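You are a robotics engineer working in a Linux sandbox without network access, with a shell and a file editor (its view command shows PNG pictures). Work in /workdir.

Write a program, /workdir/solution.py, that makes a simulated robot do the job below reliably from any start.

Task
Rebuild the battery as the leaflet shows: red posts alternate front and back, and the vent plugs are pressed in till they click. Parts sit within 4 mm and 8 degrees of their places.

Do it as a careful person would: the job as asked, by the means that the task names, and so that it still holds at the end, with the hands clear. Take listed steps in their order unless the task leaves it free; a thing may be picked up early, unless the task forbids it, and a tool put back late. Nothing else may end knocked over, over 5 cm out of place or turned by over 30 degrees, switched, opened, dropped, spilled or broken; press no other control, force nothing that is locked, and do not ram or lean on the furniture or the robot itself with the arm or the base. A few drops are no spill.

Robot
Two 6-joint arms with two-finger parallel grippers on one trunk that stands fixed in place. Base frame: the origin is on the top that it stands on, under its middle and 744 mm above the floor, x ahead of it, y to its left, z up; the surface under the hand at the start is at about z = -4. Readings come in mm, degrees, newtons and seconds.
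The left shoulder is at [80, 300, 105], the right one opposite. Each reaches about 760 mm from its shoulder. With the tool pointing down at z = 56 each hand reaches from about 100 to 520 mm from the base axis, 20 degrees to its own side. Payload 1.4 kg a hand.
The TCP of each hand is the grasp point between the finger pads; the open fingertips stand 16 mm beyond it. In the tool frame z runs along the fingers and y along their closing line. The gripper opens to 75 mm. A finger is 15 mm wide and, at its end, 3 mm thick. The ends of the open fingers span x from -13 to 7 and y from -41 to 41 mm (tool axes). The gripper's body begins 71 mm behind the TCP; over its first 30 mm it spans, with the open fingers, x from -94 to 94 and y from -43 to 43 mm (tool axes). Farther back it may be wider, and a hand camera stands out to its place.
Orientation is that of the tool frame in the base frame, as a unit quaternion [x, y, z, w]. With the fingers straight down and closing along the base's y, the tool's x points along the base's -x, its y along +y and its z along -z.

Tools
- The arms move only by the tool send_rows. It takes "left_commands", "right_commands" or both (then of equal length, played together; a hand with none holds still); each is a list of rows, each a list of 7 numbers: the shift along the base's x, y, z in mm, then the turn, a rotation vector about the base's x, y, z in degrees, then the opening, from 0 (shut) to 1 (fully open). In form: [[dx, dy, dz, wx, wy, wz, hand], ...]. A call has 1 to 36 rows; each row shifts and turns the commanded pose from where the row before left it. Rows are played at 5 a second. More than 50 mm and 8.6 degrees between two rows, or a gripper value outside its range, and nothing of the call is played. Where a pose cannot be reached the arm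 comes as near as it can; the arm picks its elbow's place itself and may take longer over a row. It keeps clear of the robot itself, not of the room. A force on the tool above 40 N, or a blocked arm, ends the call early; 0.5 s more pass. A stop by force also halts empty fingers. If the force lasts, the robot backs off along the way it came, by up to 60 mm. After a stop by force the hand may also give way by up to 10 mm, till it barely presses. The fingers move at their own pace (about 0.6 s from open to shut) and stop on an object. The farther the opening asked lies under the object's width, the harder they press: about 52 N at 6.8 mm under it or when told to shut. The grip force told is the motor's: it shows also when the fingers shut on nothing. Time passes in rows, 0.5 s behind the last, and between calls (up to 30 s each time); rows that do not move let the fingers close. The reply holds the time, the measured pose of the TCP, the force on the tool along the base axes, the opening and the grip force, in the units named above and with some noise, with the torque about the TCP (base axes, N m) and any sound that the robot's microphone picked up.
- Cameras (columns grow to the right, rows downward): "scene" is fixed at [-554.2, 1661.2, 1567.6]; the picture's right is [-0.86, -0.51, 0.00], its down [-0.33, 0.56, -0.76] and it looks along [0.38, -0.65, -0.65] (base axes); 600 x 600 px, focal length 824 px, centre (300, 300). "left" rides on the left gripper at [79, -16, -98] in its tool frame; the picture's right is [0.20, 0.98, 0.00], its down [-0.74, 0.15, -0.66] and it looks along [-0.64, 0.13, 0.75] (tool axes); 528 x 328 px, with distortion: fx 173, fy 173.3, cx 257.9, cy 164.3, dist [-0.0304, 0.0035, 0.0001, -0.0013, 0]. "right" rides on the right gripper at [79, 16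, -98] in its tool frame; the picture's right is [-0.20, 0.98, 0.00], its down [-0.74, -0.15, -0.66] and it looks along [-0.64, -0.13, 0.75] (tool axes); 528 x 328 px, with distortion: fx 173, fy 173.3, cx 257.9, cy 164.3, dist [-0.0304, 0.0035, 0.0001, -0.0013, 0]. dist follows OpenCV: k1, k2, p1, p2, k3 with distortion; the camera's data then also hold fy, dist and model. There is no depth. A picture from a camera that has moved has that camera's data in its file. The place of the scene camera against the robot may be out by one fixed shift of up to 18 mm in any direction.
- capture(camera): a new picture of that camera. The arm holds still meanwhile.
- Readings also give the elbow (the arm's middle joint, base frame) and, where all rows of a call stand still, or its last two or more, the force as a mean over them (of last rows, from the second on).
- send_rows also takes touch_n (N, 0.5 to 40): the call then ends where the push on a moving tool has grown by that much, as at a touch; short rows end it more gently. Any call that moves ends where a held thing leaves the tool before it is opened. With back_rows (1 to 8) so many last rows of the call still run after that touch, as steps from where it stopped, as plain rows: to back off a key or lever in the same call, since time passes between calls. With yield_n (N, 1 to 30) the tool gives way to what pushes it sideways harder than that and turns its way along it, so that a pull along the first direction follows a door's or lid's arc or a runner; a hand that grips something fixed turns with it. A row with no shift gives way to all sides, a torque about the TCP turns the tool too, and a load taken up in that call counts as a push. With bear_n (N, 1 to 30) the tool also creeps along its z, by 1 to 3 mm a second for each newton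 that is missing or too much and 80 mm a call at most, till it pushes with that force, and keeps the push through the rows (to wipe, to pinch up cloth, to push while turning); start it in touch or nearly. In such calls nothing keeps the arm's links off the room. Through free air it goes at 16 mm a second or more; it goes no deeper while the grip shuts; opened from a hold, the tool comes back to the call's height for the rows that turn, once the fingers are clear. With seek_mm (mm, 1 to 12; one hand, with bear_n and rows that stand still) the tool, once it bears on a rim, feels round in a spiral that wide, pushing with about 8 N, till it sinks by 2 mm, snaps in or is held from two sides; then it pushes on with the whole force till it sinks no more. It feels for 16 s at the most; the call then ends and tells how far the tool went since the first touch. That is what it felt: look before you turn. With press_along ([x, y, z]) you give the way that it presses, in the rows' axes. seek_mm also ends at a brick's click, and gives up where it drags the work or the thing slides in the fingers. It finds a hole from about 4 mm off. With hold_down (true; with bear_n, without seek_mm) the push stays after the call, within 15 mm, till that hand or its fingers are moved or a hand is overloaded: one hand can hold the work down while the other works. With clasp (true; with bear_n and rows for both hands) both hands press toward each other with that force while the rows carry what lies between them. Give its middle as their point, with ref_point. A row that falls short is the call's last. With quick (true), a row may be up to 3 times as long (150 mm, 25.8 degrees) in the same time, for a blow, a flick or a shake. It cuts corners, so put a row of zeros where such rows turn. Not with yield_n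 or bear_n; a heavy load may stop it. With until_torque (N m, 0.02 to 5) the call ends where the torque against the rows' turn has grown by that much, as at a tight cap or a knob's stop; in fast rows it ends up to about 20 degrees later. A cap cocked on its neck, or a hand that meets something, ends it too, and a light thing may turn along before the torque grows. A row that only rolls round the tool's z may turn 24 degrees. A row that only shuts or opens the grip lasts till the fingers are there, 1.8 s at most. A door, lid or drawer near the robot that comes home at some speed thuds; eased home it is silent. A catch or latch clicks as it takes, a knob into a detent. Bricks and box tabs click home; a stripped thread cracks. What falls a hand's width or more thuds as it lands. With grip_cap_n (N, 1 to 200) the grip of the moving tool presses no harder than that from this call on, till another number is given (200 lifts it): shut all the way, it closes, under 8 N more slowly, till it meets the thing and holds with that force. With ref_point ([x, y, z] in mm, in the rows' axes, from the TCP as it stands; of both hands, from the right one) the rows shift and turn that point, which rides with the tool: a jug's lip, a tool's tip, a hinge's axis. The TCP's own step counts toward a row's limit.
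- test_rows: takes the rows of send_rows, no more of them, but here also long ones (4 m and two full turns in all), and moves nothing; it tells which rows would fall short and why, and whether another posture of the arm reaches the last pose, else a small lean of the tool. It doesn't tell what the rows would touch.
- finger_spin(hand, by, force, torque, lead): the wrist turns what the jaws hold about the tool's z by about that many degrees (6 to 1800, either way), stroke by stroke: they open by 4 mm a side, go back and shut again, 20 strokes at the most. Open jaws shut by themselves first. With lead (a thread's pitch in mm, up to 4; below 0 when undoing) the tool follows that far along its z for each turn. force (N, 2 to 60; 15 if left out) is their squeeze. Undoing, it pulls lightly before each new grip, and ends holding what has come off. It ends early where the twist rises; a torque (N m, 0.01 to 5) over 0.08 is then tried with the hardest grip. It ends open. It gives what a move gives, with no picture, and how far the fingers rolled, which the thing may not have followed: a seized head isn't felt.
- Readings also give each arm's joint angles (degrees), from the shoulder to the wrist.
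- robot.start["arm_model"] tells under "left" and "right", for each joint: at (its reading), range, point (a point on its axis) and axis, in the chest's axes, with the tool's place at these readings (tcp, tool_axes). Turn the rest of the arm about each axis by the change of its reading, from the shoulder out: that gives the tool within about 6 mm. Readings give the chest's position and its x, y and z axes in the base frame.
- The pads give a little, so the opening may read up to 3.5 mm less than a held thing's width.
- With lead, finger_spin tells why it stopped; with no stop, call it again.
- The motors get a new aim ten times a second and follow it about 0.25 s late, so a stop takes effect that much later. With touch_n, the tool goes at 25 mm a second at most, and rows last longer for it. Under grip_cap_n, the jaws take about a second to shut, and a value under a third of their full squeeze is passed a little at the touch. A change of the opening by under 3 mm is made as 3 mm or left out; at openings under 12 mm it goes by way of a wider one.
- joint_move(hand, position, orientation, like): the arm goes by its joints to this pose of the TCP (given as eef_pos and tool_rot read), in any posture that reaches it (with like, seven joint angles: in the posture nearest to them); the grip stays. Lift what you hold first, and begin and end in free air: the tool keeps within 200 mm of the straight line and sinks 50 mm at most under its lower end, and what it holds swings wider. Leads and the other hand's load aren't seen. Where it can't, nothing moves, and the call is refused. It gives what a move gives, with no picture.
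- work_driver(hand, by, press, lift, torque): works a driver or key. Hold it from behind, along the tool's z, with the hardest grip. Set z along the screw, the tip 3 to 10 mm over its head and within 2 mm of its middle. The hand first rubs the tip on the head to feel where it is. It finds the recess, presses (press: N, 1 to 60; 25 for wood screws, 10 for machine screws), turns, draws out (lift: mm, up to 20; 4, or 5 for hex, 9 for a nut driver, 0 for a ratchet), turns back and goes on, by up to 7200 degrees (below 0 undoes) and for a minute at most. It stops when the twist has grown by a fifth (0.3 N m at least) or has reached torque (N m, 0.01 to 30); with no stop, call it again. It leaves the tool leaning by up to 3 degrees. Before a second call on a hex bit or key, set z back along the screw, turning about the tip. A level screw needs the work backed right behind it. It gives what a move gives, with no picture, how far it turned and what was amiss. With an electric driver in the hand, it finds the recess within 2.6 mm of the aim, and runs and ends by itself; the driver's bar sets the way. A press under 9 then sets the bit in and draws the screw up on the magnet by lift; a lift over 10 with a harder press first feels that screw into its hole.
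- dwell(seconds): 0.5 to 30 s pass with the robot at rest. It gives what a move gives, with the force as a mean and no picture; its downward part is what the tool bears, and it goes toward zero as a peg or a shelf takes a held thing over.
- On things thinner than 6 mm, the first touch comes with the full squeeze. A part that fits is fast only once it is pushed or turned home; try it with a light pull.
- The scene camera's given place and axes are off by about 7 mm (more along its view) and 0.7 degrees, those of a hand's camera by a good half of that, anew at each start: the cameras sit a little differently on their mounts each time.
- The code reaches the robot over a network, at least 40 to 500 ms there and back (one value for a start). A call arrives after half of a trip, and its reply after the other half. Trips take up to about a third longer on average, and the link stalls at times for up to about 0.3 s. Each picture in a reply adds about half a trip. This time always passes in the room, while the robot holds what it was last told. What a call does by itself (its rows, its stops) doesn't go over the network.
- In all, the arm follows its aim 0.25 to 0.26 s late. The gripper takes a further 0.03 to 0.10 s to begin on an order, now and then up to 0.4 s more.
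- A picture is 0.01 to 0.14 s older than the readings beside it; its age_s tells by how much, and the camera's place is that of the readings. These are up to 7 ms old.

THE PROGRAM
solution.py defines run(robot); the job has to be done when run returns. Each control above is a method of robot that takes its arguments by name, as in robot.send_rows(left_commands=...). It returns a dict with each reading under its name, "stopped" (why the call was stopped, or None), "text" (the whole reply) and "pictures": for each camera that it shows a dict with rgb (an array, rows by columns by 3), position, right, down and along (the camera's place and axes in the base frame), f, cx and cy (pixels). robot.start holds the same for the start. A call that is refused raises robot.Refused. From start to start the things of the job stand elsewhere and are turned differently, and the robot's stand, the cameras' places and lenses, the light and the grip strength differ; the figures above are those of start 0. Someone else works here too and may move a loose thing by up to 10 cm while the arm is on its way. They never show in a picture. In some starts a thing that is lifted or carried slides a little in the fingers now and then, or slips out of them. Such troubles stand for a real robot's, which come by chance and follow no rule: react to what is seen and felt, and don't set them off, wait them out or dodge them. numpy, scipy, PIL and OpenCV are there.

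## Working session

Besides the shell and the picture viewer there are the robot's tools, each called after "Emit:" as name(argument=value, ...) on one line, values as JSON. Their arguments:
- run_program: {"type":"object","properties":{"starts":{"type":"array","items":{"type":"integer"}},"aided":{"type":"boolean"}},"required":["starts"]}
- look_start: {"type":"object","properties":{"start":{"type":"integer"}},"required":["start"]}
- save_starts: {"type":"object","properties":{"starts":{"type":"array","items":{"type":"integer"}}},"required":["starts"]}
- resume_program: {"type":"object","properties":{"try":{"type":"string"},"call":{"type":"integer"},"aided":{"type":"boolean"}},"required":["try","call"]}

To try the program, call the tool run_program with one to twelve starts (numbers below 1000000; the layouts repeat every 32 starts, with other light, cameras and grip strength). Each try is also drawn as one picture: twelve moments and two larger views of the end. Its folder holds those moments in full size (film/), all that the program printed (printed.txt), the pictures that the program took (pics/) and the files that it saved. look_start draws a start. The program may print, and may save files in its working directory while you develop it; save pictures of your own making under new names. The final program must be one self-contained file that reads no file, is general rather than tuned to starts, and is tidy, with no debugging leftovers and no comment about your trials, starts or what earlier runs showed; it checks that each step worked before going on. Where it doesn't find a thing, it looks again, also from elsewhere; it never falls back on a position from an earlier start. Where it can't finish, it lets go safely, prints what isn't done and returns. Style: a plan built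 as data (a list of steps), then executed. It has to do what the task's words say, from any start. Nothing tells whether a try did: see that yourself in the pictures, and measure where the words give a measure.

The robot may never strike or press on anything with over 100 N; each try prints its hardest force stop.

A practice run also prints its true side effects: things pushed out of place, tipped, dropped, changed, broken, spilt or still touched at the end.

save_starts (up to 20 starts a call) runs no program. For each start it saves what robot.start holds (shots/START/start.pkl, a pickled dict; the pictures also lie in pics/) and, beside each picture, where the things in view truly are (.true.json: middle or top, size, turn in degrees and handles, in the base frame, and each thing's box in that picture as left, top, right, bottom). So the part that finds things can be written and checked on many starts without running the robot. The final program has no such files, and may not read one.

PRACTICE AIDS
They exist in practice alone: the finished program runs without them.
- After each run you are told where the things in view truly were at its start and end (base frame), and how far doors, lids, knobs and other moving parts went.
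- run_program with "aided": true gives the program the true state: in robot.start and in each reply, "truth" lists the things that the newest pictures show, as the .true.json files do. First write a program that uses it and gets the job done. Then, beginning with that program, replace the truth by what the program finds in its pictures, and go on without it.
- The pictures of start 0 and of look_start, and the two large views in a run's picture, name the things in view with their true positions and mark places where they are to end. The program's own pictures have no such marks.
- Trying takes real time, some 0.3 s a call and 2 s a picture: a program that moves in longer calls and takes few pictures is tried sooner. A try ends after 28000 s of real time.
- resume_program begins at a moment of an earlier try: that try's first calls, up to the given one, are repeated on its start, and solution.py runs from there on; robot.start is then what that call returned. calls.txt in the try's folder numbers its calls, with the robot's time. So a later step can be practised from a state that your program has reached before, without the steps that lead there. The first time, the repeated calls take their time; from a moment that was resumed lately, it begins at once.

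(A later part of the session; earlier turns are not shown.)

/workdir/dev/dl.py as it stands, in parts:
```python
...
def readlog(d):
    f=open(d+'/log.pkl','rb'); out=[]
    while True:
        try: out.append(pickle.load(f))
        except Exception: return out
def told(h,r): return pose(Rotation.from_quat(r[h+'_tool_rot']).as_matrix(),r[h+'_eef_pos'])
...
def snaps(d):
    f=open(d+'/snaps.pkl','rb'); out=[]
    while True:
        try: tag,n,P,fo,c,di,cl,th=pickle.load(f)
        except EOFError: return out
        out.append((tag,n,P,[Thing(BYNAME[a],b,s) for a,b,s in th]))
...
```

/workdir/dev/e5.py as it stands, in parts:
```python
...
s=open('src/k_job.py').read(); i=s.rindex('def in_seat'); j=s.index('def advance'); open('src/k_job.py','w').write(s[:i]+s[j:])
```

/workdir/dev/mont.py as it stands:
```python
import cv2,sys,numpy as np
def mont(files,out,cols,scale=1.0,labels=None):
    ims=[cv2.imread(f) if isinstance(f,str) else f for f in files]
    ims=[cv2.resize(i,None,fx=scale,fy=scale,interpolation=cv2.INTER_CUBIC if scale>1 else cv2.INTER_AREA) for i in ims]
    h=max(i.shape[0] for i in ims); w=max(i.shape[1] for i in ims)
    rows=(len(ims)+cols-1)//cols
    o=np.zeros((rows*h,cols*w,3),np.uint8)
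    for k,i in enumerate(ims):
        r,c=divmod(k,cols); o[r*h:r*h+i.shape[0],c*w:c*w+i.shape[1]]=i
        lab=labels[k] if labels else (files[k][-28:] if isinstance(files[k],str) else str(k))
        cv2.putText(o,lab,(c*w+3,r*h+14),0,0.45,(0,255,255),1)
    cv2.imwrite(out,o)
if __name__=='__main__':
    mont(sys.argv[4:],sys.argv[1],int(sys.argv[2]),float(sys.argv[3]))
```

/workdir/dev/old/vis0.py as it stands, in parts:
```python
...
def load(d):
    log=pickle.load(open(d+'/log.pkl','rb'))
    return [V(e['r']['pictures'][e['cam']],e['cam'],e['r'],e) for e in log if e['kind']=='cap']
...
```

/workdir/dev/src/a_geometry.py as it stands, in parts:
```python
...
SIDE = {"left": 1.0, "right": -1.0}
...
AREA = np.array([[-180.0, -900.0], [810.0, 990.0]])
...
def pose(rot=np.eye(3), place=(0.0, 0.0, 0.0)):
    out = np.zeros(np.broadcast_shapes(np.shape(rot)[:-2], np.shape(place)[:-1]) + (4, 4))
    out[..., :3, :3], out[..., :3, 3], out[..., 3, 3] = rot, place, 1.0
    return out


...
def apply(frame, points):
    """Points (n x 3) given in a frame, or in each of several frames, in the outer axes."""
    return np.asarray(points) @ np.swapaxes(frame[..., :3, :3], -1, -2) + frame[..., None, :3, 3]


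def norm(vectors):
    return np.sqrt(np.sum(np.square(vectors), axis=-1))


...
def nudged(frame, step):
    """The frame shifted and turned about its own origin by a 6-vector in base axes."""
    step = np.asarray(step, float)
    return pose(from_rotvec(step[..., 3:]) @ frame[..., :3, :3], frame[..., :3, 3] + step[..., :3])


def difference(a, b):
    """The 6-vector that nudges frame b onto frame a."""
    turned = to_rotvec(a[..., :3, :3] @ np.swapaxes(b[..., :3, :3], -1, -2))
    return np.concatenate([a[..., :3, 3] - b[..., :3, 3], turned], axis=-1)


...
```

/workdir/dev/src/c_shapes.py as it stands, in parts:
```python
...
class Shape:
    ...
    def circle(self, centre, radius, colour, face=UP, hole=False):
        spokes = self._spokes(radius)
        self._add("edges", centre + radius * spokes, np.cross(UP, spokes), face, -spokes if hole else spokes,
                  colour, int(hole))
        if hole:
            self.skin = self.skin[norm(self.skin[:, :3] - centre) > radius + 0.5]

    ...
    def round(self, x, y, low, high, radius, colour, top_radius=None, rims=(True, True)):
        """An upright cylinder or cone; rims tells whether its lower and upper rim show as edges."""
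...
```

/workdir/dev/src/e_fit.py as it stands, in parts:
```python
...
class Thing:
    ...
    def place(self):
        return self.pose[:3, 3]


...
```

```bash
cd /workdir/dev; awk -F/ '$1>=617 && $1<=690' ../runs/026_start22/trace.txt | cut -c1-200 | grep -v "at grasp" | sed 's/  */ /g' | awk '!/settle/ || n++%2==0'; echo; awk -F/ '($1>=520 && $1<=540) || ($1>=207 && $1<=223)' ../runs/026_start5/trace.txt | grep -v "settle\|at grasp"| sed 's/  */ /g' | cut -c1-200
```

```text
617/164 t1188 look 0.66 [ -2.1 -10.0 -2.0 25.5 -0.7 -3.2] T[ 1.3 0.1 -1.3] t65/89
617/164 t1188 == vent plug of cell 6 right [ 387.9 -230.0 10.1] w17 tilt 29>60 14.72 SEAT part 89>0
619/165 t1196 look 0.66 [-0.3 -2.4 -0.1 7.1 -0.4 -0.4] T[ 1.6 2.5 -1.2] t65/82
620/165 t1199 settle [-2.9 -0.3 -0.4 0.4 -0.3 0.1] [ 0.1 -1.0 1.5 -1.0 0.2 0.1]
622/165 t1203 settle [-0.7 -0.4 1.2 0.2 -0.0 0.1] [-0.0 -0.4 0.3 -0.1 0.1 0.2]
625/165 t1208 width 16.60 [ 1.0 0.4 1.2 0.1 -0.2 0.0] 54.60
629/165 t1220 settle [-0.5 1.1 2.2 -0.1 -0.1 -0.2] [ 0.6 0.3 -0.6 0.7 -0.6 -0.6]
630/166 t1220 held 0.51 [-2.6 -0.6 2.1 -0.8 -2.1 1.3] T[-0.5 0.2 4.7] t24/2 16.60
630/166 t1220 base 0.77 [-1.0 1.3 -2.4 0.0 -0.3 0.3]
632/166 t1225 settle [ 0.1 1.0 1.1 0.1 -0.2 0.2] [ 0.1 -0.1 -0.1 -0.1 0.0 0.1]
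634/166 t1230 lowered -1.00 [ 0.7 1.1 6.6 0.6 -0.9 -0.0]
634/166 t1230 caught [0.0 0.0] [0.7 1.1 5.6] [0.0 0.0]
635/166 t1232 settle [ 0.5 0.2 0.3 -0.2 0.1 0.1] [-0.1 0.2 -0.2 0.0 0.1 0.2]
636/167 t1232 held 0.55 [-0.5 -0.2 0.3 0.1 -2.1 -0.9] T[-0.3 -0.1 4.0] t23/2 16.60
636/167 t1232 base 0.74 [-1.0 1.4 -2.3 0.1 -0.2 0.5]
638/167 t1237 settle [-0.5 0.9 -1.1 0.1 0.2 0.1] [ 0.1 0.2 0.1 0.1 0.1 -0.3]
640/167 t1242 lowered -1.00 [ 0.9 -0.4 3.0 0.1 -0.6 -0.2]
641/167 t1243 press 6.00 [ 0.4 -0.5 1.8 -0.1 -0.3 0.0] [0.4, 0.0, 5.1] False
642/167 t1245 press 12.00 [-0.4 -1.7 -0.6 -0.6 0.3 -0.0] [1.9, 3.5, 10.8] False
643/167 t1246 press 18.00 [-0.9 -3.1 -1.7 -0.9 0.7 -0.2] [-0.3, 0.2, 15.5] False
644/167 t1247 press 24.00 [-2.8 -3.9 -4.3 -0.7 1.1 -0.2] [2.5, -1.2, 19.4] False
645/167 t1248 TEXT right hand out of reach, approached as far as the arm can: row 1 (row 1: the arm would meet the robot's body; short by 19.0 mm and 4.0 degrees)
645/167 t1248 MISHAP the arm fell short
649/167 t1258 settle [-0.1 -7.2 -1.9 0.3 -1.8 -0.5] [-1.1 0.8 -0.4 -0.8 1.4 1.1]
651/168 t1260 held 0.64 [-1.4 -0.2 1.5 -0.4 -7.4 -0.0] T[-0.1 -1.3 5.2] t69/82 16.60
653/168 t1264 put down [1.5 2.3 2.5 0.0 0.6 0.3] T[0.4 0.1 6.0] t77/89
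655/168 t1267 == vent plug of cell 6 right [ 390.0 -520.0 8.8] w17 tilt 44>44 14.43 SEAT part 89>0
659/169 t1277 look 0.82 [-0.4 4.5 2.5 2.6 -1.4 8.4] T[-2.2 -6.4 3.5] t90/92
659/169 t1277 == vent plug of cell 6 right [ 389.6 -515.5 11.3] w17 tilt 37>52 15.30 SEAT part 90>0
661/170 t1282 look 0.79 [-1.8 -3.7 1.9 0.1 -0.0 -8.9] T[-0.4 -2.7 1.6] t90/90
662/170 t1285 settle [ 0.6 0.2 -0.4 0.0 -0.2 -0.1] [ 0.0 -0.1 0.3 -0.4 0.2 -0.1]
665/170 t1290 width 16.50 [-0.6 -1.0 0.6 0.0 0.0 -0.0] 55.00
669/171 t1300 held 0.92 [ 0.2 0.1 0.1 -0.3 -5.4 -1.1] T[1.0 0.6 4.8] t1/5 16.50
669/171 t1300 base 0.55 [-1.6 -0.8 -1.6 0.2 0.0 -0.1]
670/171 t1303 settle [-0.6 1.0 1.7 0.1 -0.4 0.1] [ 0.2 -0.4 0.1 0.0 0.3 -0.0]
672/171 t1308 lowered -1.00 [-0.2 0.9 2.5 0.4 0.1 0.0]
673/171 t1309 press 6.00 [-0.5 0.1 0.7 -0.2 -0.5 0.4] [2.1, -1.3, 6.1] False
674/171 t1310 press 12.00 [-0.8 -0.2 -0.3 -0.4 -0.7 0.5] [-0.8, -0.6, 11.4] False
675/171 t1312 press 18.00 [-0.7 -0.9 -1.2 -1.2 -1.3 0.4] [-1.6, -0.1, 17.8] False
676/171 t1313 press 24.00 [-1.1 -1.0 -3.3 -1.4 -0.8 0.9] [0.6, 0.8, 20.1] False
677/171 t1314 press 30.00 [-1.2 -1.9 -6.4 -2.0 -0.7 0.9] [-1.1, 3.3, 24.9] False
678/171 t1315 TEXT heard: snap
678/171 t1315 MISHAP stopped in row 3 (right hand): the arm was blocked (hand on something outside)
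681/171 t1322 TEXT heard: thud
682/171 t1324 settle [ -1.8 -5.3 -12.6 -1.0 0.7 -0.8] [-0.3 1.1 1.5 -2.0 -1.1 -0.7]
684/171 t1329 settle [ 0.1 -2.9 -11.8 0.1 0.4 -0.6] [-0.4 1.4 0.6 -1.3 -0.1 -0.4]
685/172 t1329 held 0.58 [ 4.5 -0.5 0.5 4.8 2.3 5.2] T[ 2.9 5.2 -1.9] t5/87 16.60
687/172 t1333 put down [ -2.3 -10.0 27.7 -4.6 0.4 0.9] T[ 0.4 -5.9 27.0] t14/90
689/172 t1335 == vent plug of cell 6 right [ 390.0 -520.0 8.8] w17 tilt 37>52 15.87 SEAT part 90>0

207/87 t372 base 0.52 [ 2.8 -0.6 -0.2 -0.0 -0.0 0.1]
207/87 t372 after 0.73 [-0.2 -0.1 0.4 -0.5 0.2 -0.3] T[2.3 0.5 0.4] t0/0 False
207/87 t372 DONE plate pack of cell 5
207/87 t372 == plate pack of cell 6 left [422.7 289.6 11.7] w59 tilt 29>29 9.59 posts part 90>90
209/88 t382 look 0.74 [-0.5 1.7 -0.7 -0.1 -0.1 0.7] T[ 0.2 -1.9 0.8] t90/89
213/88 t391 width 58.60 [ 0.7 -0.3 -0.0 -0.2 -0.1 -0.2] 52.20
215/89 t393 held 0.67 [ 5.0 0.1 10.7 0.6 -16.2 -0.2] T[ 1.5 -0.0 0.4] t75/74 58.60
218/90 t402 held 0.45 [ -4.3 -2.5 29.7 0.2 -16.8 -4.0] T[ -3.2 34.2 -21.7] t2/74 58.20
221/90 t410 put down [-2.2 -4.3 72.0 -1.8 -4.5 -3.3] T[ 0.3 40.4 43.5] t0/90
222/90 t411 MISHAP stopped in row 2 (left hand): the force on the tool passed its limit at 76 N (the readings are from after the stop)
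522/142 t1080 look 0.80 [-0.1 -0.2 -2.1 0.0 0.3 -2.2] T[-0.5 -0.4 1.4] t90/89
526/142 t1090 width 16.50 [-0.6 0.5 0.3 0.0 0.2 -0.2] 51.90
530/143 t1102 held 0.75 [-2.8 1.6 2.2 0.7 -3.3 2.1] T[-0.2 2.3 3.2] t1/3 16.30
530/143 t1102 base 0.61 [ 0.0 -0.9 -1.2 0.0 0.0 -0.0]
532/143 t1108 lowered -1.00 [ 0.3 -0.7 0.9 -0.1 -0.5 -0.1]
533/143 t1109 press 6.00 [-0.9 -0.6 -2.4 -0.2 0.4 -0.1] [0.9, 2.4, 3.7] False
534/143 t1111 press 12.00 [-1.9 -1.6 -3.4 -0.5 0.7 -0.3] [0.1, -2.5, 9.8] False
535/143 t1112 press 18.00 [-2.9 -1.4 -5.7 -0.3 1.3 -0.3] [1.3, -1.9, 14.3] False
536/143 t1114 press 24.00 [-3.3 -1.5 -6.8 -0.3 1.9 -0.4] [1.3, -2.5, 19.1] False
537/143 t1115 press 30.00 [ -4.4 -0.5 -11.4 -0.1 2.8 -0.6] [1.2, -0.6, 23.2] False
538/143 t1116 TEXT heard: snap
538/143 t1116 press 36.00 [ -4.8 -0.9 -14.6 -0.2 4.0 -0.8] [3.2, -1.7, 29.1] True
539/143 t1119 TEXT left hand out of reach, approached as far as the arm can: row 5 (row 5: joint 6 at its end (1 is at the shoulder); short by 7.0 mm and 2.0 degrees)
539/143 t1119 TEXT heard: pop
539/143 t1119 MISHAP the arm fell short
```

```bash
cd /workdir/runs; for d in 025* 026*; do grep " base " $d/trace.txt | awk -v d=$d '{print $4}' | sort -n | head -4 | tr '\n' ' '; echo -n "| "; done; echo; for d in 025_start0 026_start17 026_start5; do grep -v "settle\|at grasp" $d/trace.txt | tail -9 | sed 's/  */ /g' | cut -c1-130; done; grep -h "heard" 02[3-6]*/trace.txt | awk '{$1="";$2="";print}' | sort | uniq -c
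```

```text
0.00 0.42 0.46 0.46 | 0.00 0.32 0.49 0.49 | 0.45 0.46 0.46 0.47 | 0.39 0.41 0.43 0.44 | 0.46 0.48 0.49 0.51 | 0.22 0.40 0.44 0.44 | 0.00 0.36 0.47 0.48 | 0.35 0.40 0.41 0.42 | 0.43 0.45 0.46 0.47 | 0.44 0.45 0.46 0.48 | 0.22 0.24 0.24 0.24 | 0.50 0.51 0.52 0.52 | 
529/133 t1046 base 0.70 [ 1.0 -0.9 -0.5 0.1 0.1 0.1]
531/133 t1052 lowered -1.00 [ 0.5 0.5 1.2 -0.1 0.1 0.1]
532/133 t1053 press 6.00 [ 0.4 -0.1 -0.4 -0.2 0.1 0.1] [2.0, 0.4, 5.1] False
533/133 t1054 press 12.00 [ 0.3 -0.3 -0.8 -0.2 0.3 0.1] [0.0, -0.3, 9.1] False
534/133 t1056 press 18.00 [-0.0 -0.4 -1.3 -0.2 0.3 0.1] [1.4, 0.9, 14.8] False
535/133 t1057 press 24.00 [-0.4 -0.9 -1.8 -0.3 0.3 -0.1] [0.2, 0.7, 20.7] False
539/134 t1060 base 0.65 [ 0.9 -1.1 -0.5 0.1 0.1 0.0]
539/134 t1060 after 0.91 [ 0.5 0.3 -0.2 0.1 -1.3 -0.0] T[ 0.6 -1.2 0.2] t0/0 False
539/134 t1060 DONE plus terminal cover
815/292 t1414 base 0.57 [ 0.9 0.0 0.4 0.0 -0.3 -0.1]
819/292 t1424 lowered -1.00 [ 1.0 0.3 0.4 -0.0 -0.1 0.0]
820/292 t1425 press 6.00 [-0.5 0.8 -0.6 0.1 0.1 0.2] [1.6, 1.8, 5.9] False
821/292 t1426 press 12.00 [-1.7 1.0 -1.1 0.1 0.4 0.2] [-0.3, 0.9, 9.4] False
822/292 t1428 press 18.00 [-1.3 -0.1 -1.8 -0.1 0.8 0.1] [0.1, 1.1, 14.7] False
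823/292 t1429 press 24.00 [-2.3 -0.0 -2.5 0.1 0.7 0.1] [1.0, 2.7, 19.2] False
827/293 t1433 base 0.57 [ 0.8 -0.3 -0.0 0.0 -0.3 -0.1]
827/293 t1433 after 0.94 [ 0.1 0.4 -0.4 1.1 2.1 -0.0] T[0.8 0.5 0.8] t0/0 False
827/293 t1433 DONE plus terminal cover
606/153 t1281 base 0.71 [-2.6 1.8 -1.2 -0.0 0.1 -0.8]
608/153 t1287 lowered -1.00 [-0.6 -0.5 3.1 -0.0 -0.0 0.1]
609/153 t1288 press 6.00 [-0.8 -0.7 0.5 -0.6 0.4 0.3] [0.4, 0.3, 5.6] False
610/153 t1290 press 12.00 [-2.0 -1.1 -0.2 -0.7 0.4 0.4] [-1.0, 3.9, 12.4] False
611/153 t1291 press 18.00 [-1.4 -2.6 -1.6 -1.1 0.7 0.3] [-1.5, 2.7, 16.7] False
612/153 t1293 press 24.00 [-2.1 -4.3 -4.6 -1.5 0.8 0.4] [-0.1, 1.2, 21.9] False
616/154 t1298 base 0.70 [-2.0 1.8 -1.1 -0.1 0.2 -0.9]
616/154 t1298 after 0.77 [ 0.4 -0.8 0.6 0.6 0.2 0.0] T[-0.7 1.6 0.4] t0/0 False
616/154 t1298 DONE plus terminal cover
      1   TEXT heard: pop
     94   TEXT heard: snap
      2   TEXT heard: thud
```

```bash
cd /workdir/runs; for d in 025_start13 025_start18 026_start12 026_start17 026_start19 026_start22; do echo "## $d"; grep -v settle $d/trace.txt | grep -B6 "get round" | grep -v "^--\|DONE\|base\|after\|found\|recheck\|MISHAP" | sed 's/  */ /g' | cut -c1-130; done
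```

```text
## 025_start13
251/103 t435 == plate pack of cell 6 left [491.7 364.5 12.0] w71 tilt 9>10 11.05 relay part 89>90
253/104 t439 look 0.74 [ 1.2 1.7 0.4 0.9 -0.2 -0.3] T[-1.5 -2.1 -0.6] t90/90
256/104 t447 at grasp [ 0.4 0.1 17.3 -0.1 -1.0 0.3]
## 025_start18
377/120 t648 == link of cells 3 and 4 left [443.1 248.2 11.3] w16 tilt 10>10 6.74 SEAT part 0>0
379/121 t654 look 0.87 [ 1.7 -0.6 0.1 -0.5 -1.7 0.7] T[-1.5 0.6 0.1] t0/1
382/121 t660 at grasp [ 1.0 2.1 5.8 0.5 -0.7 0.2]
383/121 t662 at grasp [ 0.8 1.7 5.5 0.6 -0.6 0.2]
384/121 t664 at grasp [ 0.9 0.9 5.4 0.5 -0.7 0.0]
## 026_start12
660/222 t1183 look 0.80 [ 0.6 0.2 1.4 26.1 -0.4 -1.5] 
660/222 t1183 == vent plug of cell 5 right [ 430.6 -139.8 13.5] w17 tilt 22>67 18.89 SEAT part 89>0
662/223 t1191 look 0.78 [-0.5 -2.8 -0.1 0.4 -0.0 0.4] 
665/223 t1199 at grasp [ 2.2 0.6 8.3 0.2 -0.7 0.1]
666/223 t1201 at grasp [ 1.8 0.1 7.1 -0.5 -0.9 0.3]
667/223 t1203 at grasp [ 2.0 -0.1 7.1 -0.3 -1.1 0.4]
## 026_start17
401/168 t647 == link of cells 2 and 3 left [448.2 78.0 11.1] w45 tilt 0>0 4.43 SEAT part 0>0
403/169 t653 look 0.77 [ 2.4 -0.7 0.2 -0.2 0.4 -0.5] T[-1.7 0.5 -0.1] t0/0
406/169 t660 at grasp [ 0.0 -0.6 10.4 -0.2 -0.6 -0.0]
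407/169 t663 at grasp [ 0.1 0.0 9.7 -0.5 -0.8 0.1]
408/169 t664 at grasp [ 0.4 0.1 9.4 -0.3 -0.7 0.3]
439/183 t721 == link of cells 2 and 3 left [448.1 78.4 12.2] w45 tilt 0>0 4.93 SEAT part 0>0
442/184 t739 look 0.81 [ 0.8 -1.6 -0.5 1.1 -0.9 -0.1] T[ 0.1 0.9 -0.4] t0/1
446/184 t749 at grasp [ 1.0 -1.2 10.3 -0.4 -1.0 -0.0]
447/184 t751 at grasp [ 0.7 -1.4 9.6 -0.7 -0.9 -0.3]
448/184 t753 at grasp [ 1.4 -0.9 9.6 -0.7 -0.6 0.0]
## 026_start19
231/90 t403 == plate pack of cell 6 left [458.7 749.4 22.7] w71 tilt 33>29 19.96 relay part 80>90
233/91 t409 look 0.77 [-1.1 -0.8 1.5 3.2 1.3 1.2] T[ 0.5 -0.1 -0.6] t77/77
237/91 t419 at grasp [ 1.4 0.4 14.6 0.6 -0.8 0.3]
## 026_start22
323/107 t580 == link of cells 2 and 3 right [ 434.8 -338.2 11.7] w45 tilt 20>20 6.64 SEAT part 0>0
325/108 t584 look 0.79 [-1.1 0.3 -0.6 0.3 -0.4 0.2] T[ 1.5 -0.0 0.7] t0/0
328/108 t591 at grasp [ 3.2 1.7 4.7 -0.1 -0.8 0.1]
329/108 t593 at grasp [ 3.7 0.1 2.7 -0.1 -0.8 0.2]
330/108 t595 at grasp [ 4.3 -0.7 1.4 -0.2 -1.0 -0.0]
400/128 t733 == link of cells 4 and 5 right [ 434.2 -337.5 11.8] w16 tilt 0>0 7.86 SEAT part 0>0
402/129 t740 look 0.80 [-0.3 -2.3 -0.2 -0.5 0.6 -0.1] T[0.4 1.9 0.3] t0/0
406/129 t750 at grasp [ 1.2 -0.9 11.3 -0.2 -1.2 -0.2]
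407/129 t752 at grasp [ 1.3 -0.6 11.1 -0.4 -1.0 -0.1]
408/129 t754 at grasp [ 1.3 -0.6 10.8 -0.4 -0.9 0.1]
```

```bash
cd /workdir/dev; cat > q47.py <<'E'
from dl import *
ims=[]
for a in sys.argv[1:]:
    r,n=a.split(':'); d='/workdir/runs/'+r; n=int(n)
    fs=[f for f in sorted(glob.glob(d+'/pics/*.png'),key=lambda f:int(f.split('/')[-1].split('_')[0])) if '/000_' not in f]
    im=cv2.imread(fs[n-1]); c=[s for s in snaps(d) if s[1]==n][0][3][0]; H=np.load(d+'/H.npy')
    area=(c.place[:2]-82,c.place[:2]+82); x,y=np.meshgrid(np.arange(area[1][0],area[0][0],-.5)[:328],np.arange(area[1][1],area[0][1],-.5)[:328],indexing='ij'); h=H[np.clip(((y-AREA[0,1])/3).round().astype(int),0,H.shape[0]-1),np.clip(((x-AREA[0,0])/3).round().astype(int),0,H.shape[1]-1)]
    b=cv2.applyColorMap(np.clip(h*5,0,255).astype(np.uint8),cv2.COLORMAP_TURBO)
    for p in ((area[1]-apply(c.pose,c.shape.edges[:,:3])[:,:2])/.5)[:,::-1].astype(int): cv2.circle(b,tuple(p.tolist()),1,(255,255,255),-1)
    ims.append(np.hstack([im,b]))
mont(ims,'/workdir/view/a.png',2,1,sys.argv[1:])
E
python3 q47.py 025_start18:121 026_start17:169 026_start22:108 026_start22:129 026_start12:223 026_start19:91
```

```text
(no output)
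```

View /workdir/view/a.png

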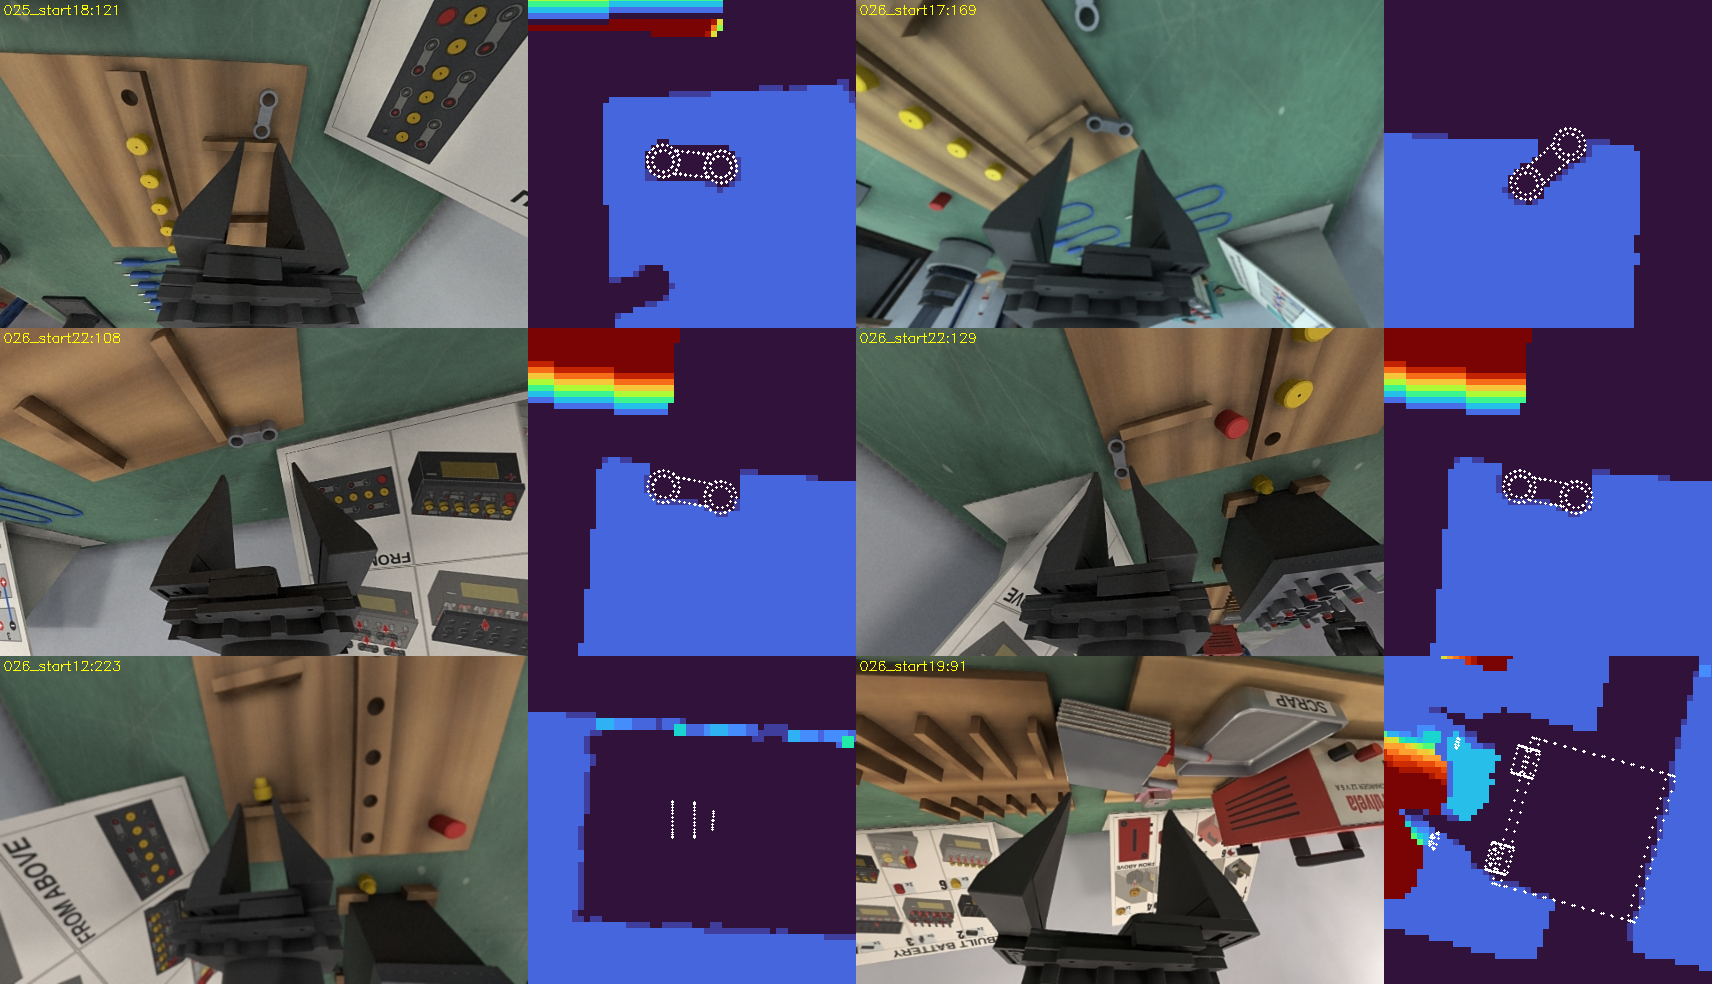

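```bash
cd /workdir/dev; cat q33.py | head -12; python3 q33.py 026_start5 left 531 541 | cut -c1-220; grep -n "JOINT_STOPS\|JOINT_LOW =\|JOINT_HIGH =\|^JOINT" src/a_geometry.py
```

```text
exec(open('/workdir/dev/dl.py').read())
d='/workdir/runs/'+sys.argv[1]; h=sys.argv[2]; lo,hi=map(int,sys.argv[3:5])
L=readlog(d); cmd=told(h,L[0][2])
for i,(n,kw,r) in enumerate(L):
    if n=='send_rows':
        for row in kw.get(h+'_commands',[]): cmd=nudged(cmd,row[:6])
    if n=='joint_move' and kw['hand']==h: cmd=pose(Rotation.from_quat(kw['orientation']).as_matrix(),kw['position'])
    if n in('send_rows','joint_move'):
        if lo<=i<hi: print(i,n[:4],len(kw.get(h+'_commands',[])),told(h,r)[:3,3].round(0),'t-c',difference(told(h,r),cmd)[:3].round(1),'J',jr(h,r).round(1),'cmdJ',inverse(h,cmd).round(1),'F',r[h+'_wrist_force'])
        if r.get('stopped'): cmd=told(h,r)
531 send 8 [281.   6. 131.] t-c [-0.7 -0.3  1.4] J [-76.9  13.2 107.1  55.   45.3 -91.1] cmdJ [-76.8  13.3 107.3  54.7  45.4 -91.2] F [0.0, -2.4, 0.3]
532 send 11 [282.   6. 116.] t-c [-0.2 -0.8  2.4] J [-77.   14.4 109.5  51.4  45.7 -91.1] cmdJ [-76.8  14.5 109.7  51.1  45.4 -91.1] F [0.4, 1.0, -0.5]
533 send 3 [280.   6. 113.] t-c [ 8.5 -4.5 23.6] J [-77.   14.5 109.6  51.2  44.8 -91.1] cmdJ [-76.8  15.6 110.8  51.7  39.9 -91.1] F [0.9, 2.4, 3.7]
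534 send 3 [279.   4. 112.] t-c [ 19.  -10.6  45.8] J [-77.1  14.5 109.7  50.9  44.4 -91. ] cmdJ [-76.8  16.6 111.9  52.2  34.4 -91. ] F [0.1, -2.5, 9.8]
535 send 3 [278.   5. 110.] t-c [ 31.  -16.5  65. ] J [-77.1  14.5 109.7  51.   43.9 -91.1] cmdJ [-76.8  17.7 113.   52.8  28.9 -90.9] F [1.3, -1.9, 14.3]
536 send 3 [278.   4. 108.] t-c [ 44.9 -23.9  83.8] J [-77.1  14.4 109.8  51.   43.3 -91.3] cmdJ [-76.8  18.7 114.   53.3  23.5 -90.9] F [1.3, -2.5, 19.1]
537 send 3 [277.   5. 104.] t-c [ 59.3 -31.1  97.2] J [-77.   14.5 110.2  50.8  42.5 -91.5] cmdJ [-76.8  19.8 115.1  53.9  18.  -90.8] F [1.2, -0.6, 23.2]
538 send 3 [276.   5. 101.] t-c [ 75.5 -40.4 110.1] J [-76.8  14.5 110.3  50.7  41.3 -92. ] cmdJ [-76.8  20.9 116.2  54.4  12.5 -90.7] F [3.2, -1.7, 29.1]
539 send 6 [338. -22. 181.] t-c [ 56.3 -28.5  67.2] J [ -71.9   12.1  112.8   22.2   60.5 -115.5] cmdJ [-76.8  14.5 109.7  51.1  45.4 -91.1] F [0.0, 0.6, 0.3]
540 join 0 [338. -24. 183.] t-c [ 0.1 -2.7  3.7] J [ -71.9   12.1  113.    20.4   60.9 -116.5] cmdJ [ -71.8   12.2  113.2   21.6   60.6 -115.7] F [-1.3, -3.6, 1.0]
29:JOINT_LOW = np.array([-140.0, -86.0, 30.0, -86.0, -86.0, -116.5])
30:JOINT_HIGH = np.array([140.0, 116.0, 173.0, 87.0, 86.0, 116.5])
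31:JOINT_STOPS = np.array([[-147.0, -87.9, 24.0, -87.9, -87.9, -117.9], [147.0, 117.9, 174.9, 87.9, 87.9, 117.9]])
```

```bash
cd /workdir/dev; python3 - <<'E'
from dl import *
L=readlog('/workdir/runs/026_start5')
for i in (538,539): print(i,L[i][2]['stopped'],'|',[l[:260] for l in L[i][2]['text'].splitlines() if not re.match(r'(left|right)_|chest',l)]); print(np.array(L[i][1]['left_commands']).round(1))
L=readlog('/workdir/runs/026_start22')
for i in (678,): print(i,L[i][2]['stopped'])
# largest lags in presses that ended without trouble
rows=[]
for d in sorted(glob.glob('/workdir/runs/02[3-6]*')):
    L=readlog(d); cmd={h:told(h,L[0][2]) for h in SIDE}; big=(0,0); F=[]
    for i,(n,kw,r) in enumerate(L):
        for h in SIDE:
            if n=='send_rows':
                for row in kw.get(h+'_commands',[]): cmd[h]=nudged(cmd[h],row[:6])
                if 'snap' in r['text'] and h+'_commands' in kw: e=difference(told(h,r),cmd[h]); F.append('%d/%d/%d'%(norm(e[:3]),norm(e[3:]),r[h+'_wrist_force'][2]))
            if n=='joint_move' and kw['hand']==h: cmd[h]=pose(Rotation.from_quat(kw['orientation']).as_matrix(),kw['position'])
            if n!='capture' and r.get('stopped'): cmd[h]=told(h,r)
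    print(d[-11:],*F)
E
```

```text
538 None | ['clock: 1116.4', "left joints allow a turn about the tool's z of: [20.0, -220.0]", 'heard: snap', 'stops so far: 1, the hardest at 76 N']
[[-19.4   7.7 -15.7   0.8   6.2   0.4   0. ]
 [  5.5   2.1  -0.6   1.3  -0.8   1.2   0. ]
 [ -2.7  -1.1   0.3  -0.6   0.4  -0.6   0. ]]
539 None | ['clock: 1118.7', 'left hand out of reach, approached as far as the arm can: row 5 (row 5: joint 6 at its end (1 is at the shoulder); short by 7.0 mm and 2.0 degrees)', "left joints allow a turn about the tool's z of: [0.0, -240.0]", 'heard: pop', 'stops so far: 1, the hardest at 76 N']
[[16.1 -8.4 17.  -1.4 -5.9 -0.9  0. ]
 [16.1 -8.4 17.  -1.4 -5.9 -0.9  0. ]
 [13.7 -6.7 20.7 -1.3 -5.9 -0.4  0. ]
 [13.7 -6.7 20.7 -1.3 -5.9 -0.4  0. ]
 [10.7 -4.3 23.7 -1.3 -5.9  0.1  0. ]
 [10.7 -4.3 23.7 -1.3 -5.9  0.1  0. ]]
678 stopped in row 3 (right hand): the arm was blocked (hand on something outside); the commanded pose is now the measured one
023_start10 38/8/16 25/4/14 26/4/14 24/4/12 72/16/28 59/14/14
023_start12
023_start14 31/6/14 65/16/17 36/7/12 53/10/15 53/12/15
023_start15 38/7/14 32/4/15 29/4/15 28/4/16 27/3/16 64/16/15
023_start18 50/11/16 25/4/13 37/8/18 22/3/12 21/3/14 21/3/15
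/023_start9 33/5/14 32/5/16 17/1/11 24/2/14 24/1/15 23/1/13Traceback (most recent call last):
  File "<stdin>", line 9, in <module>
  File "/workdir/dev/dl.py", line 48, in readlog
    f=open(d+'/log.pkl','rb'); out=[]
FileNotFoundError: [Errno 2] No such file or directory: '/workdir/runs/024_start16/log.pkl'
```

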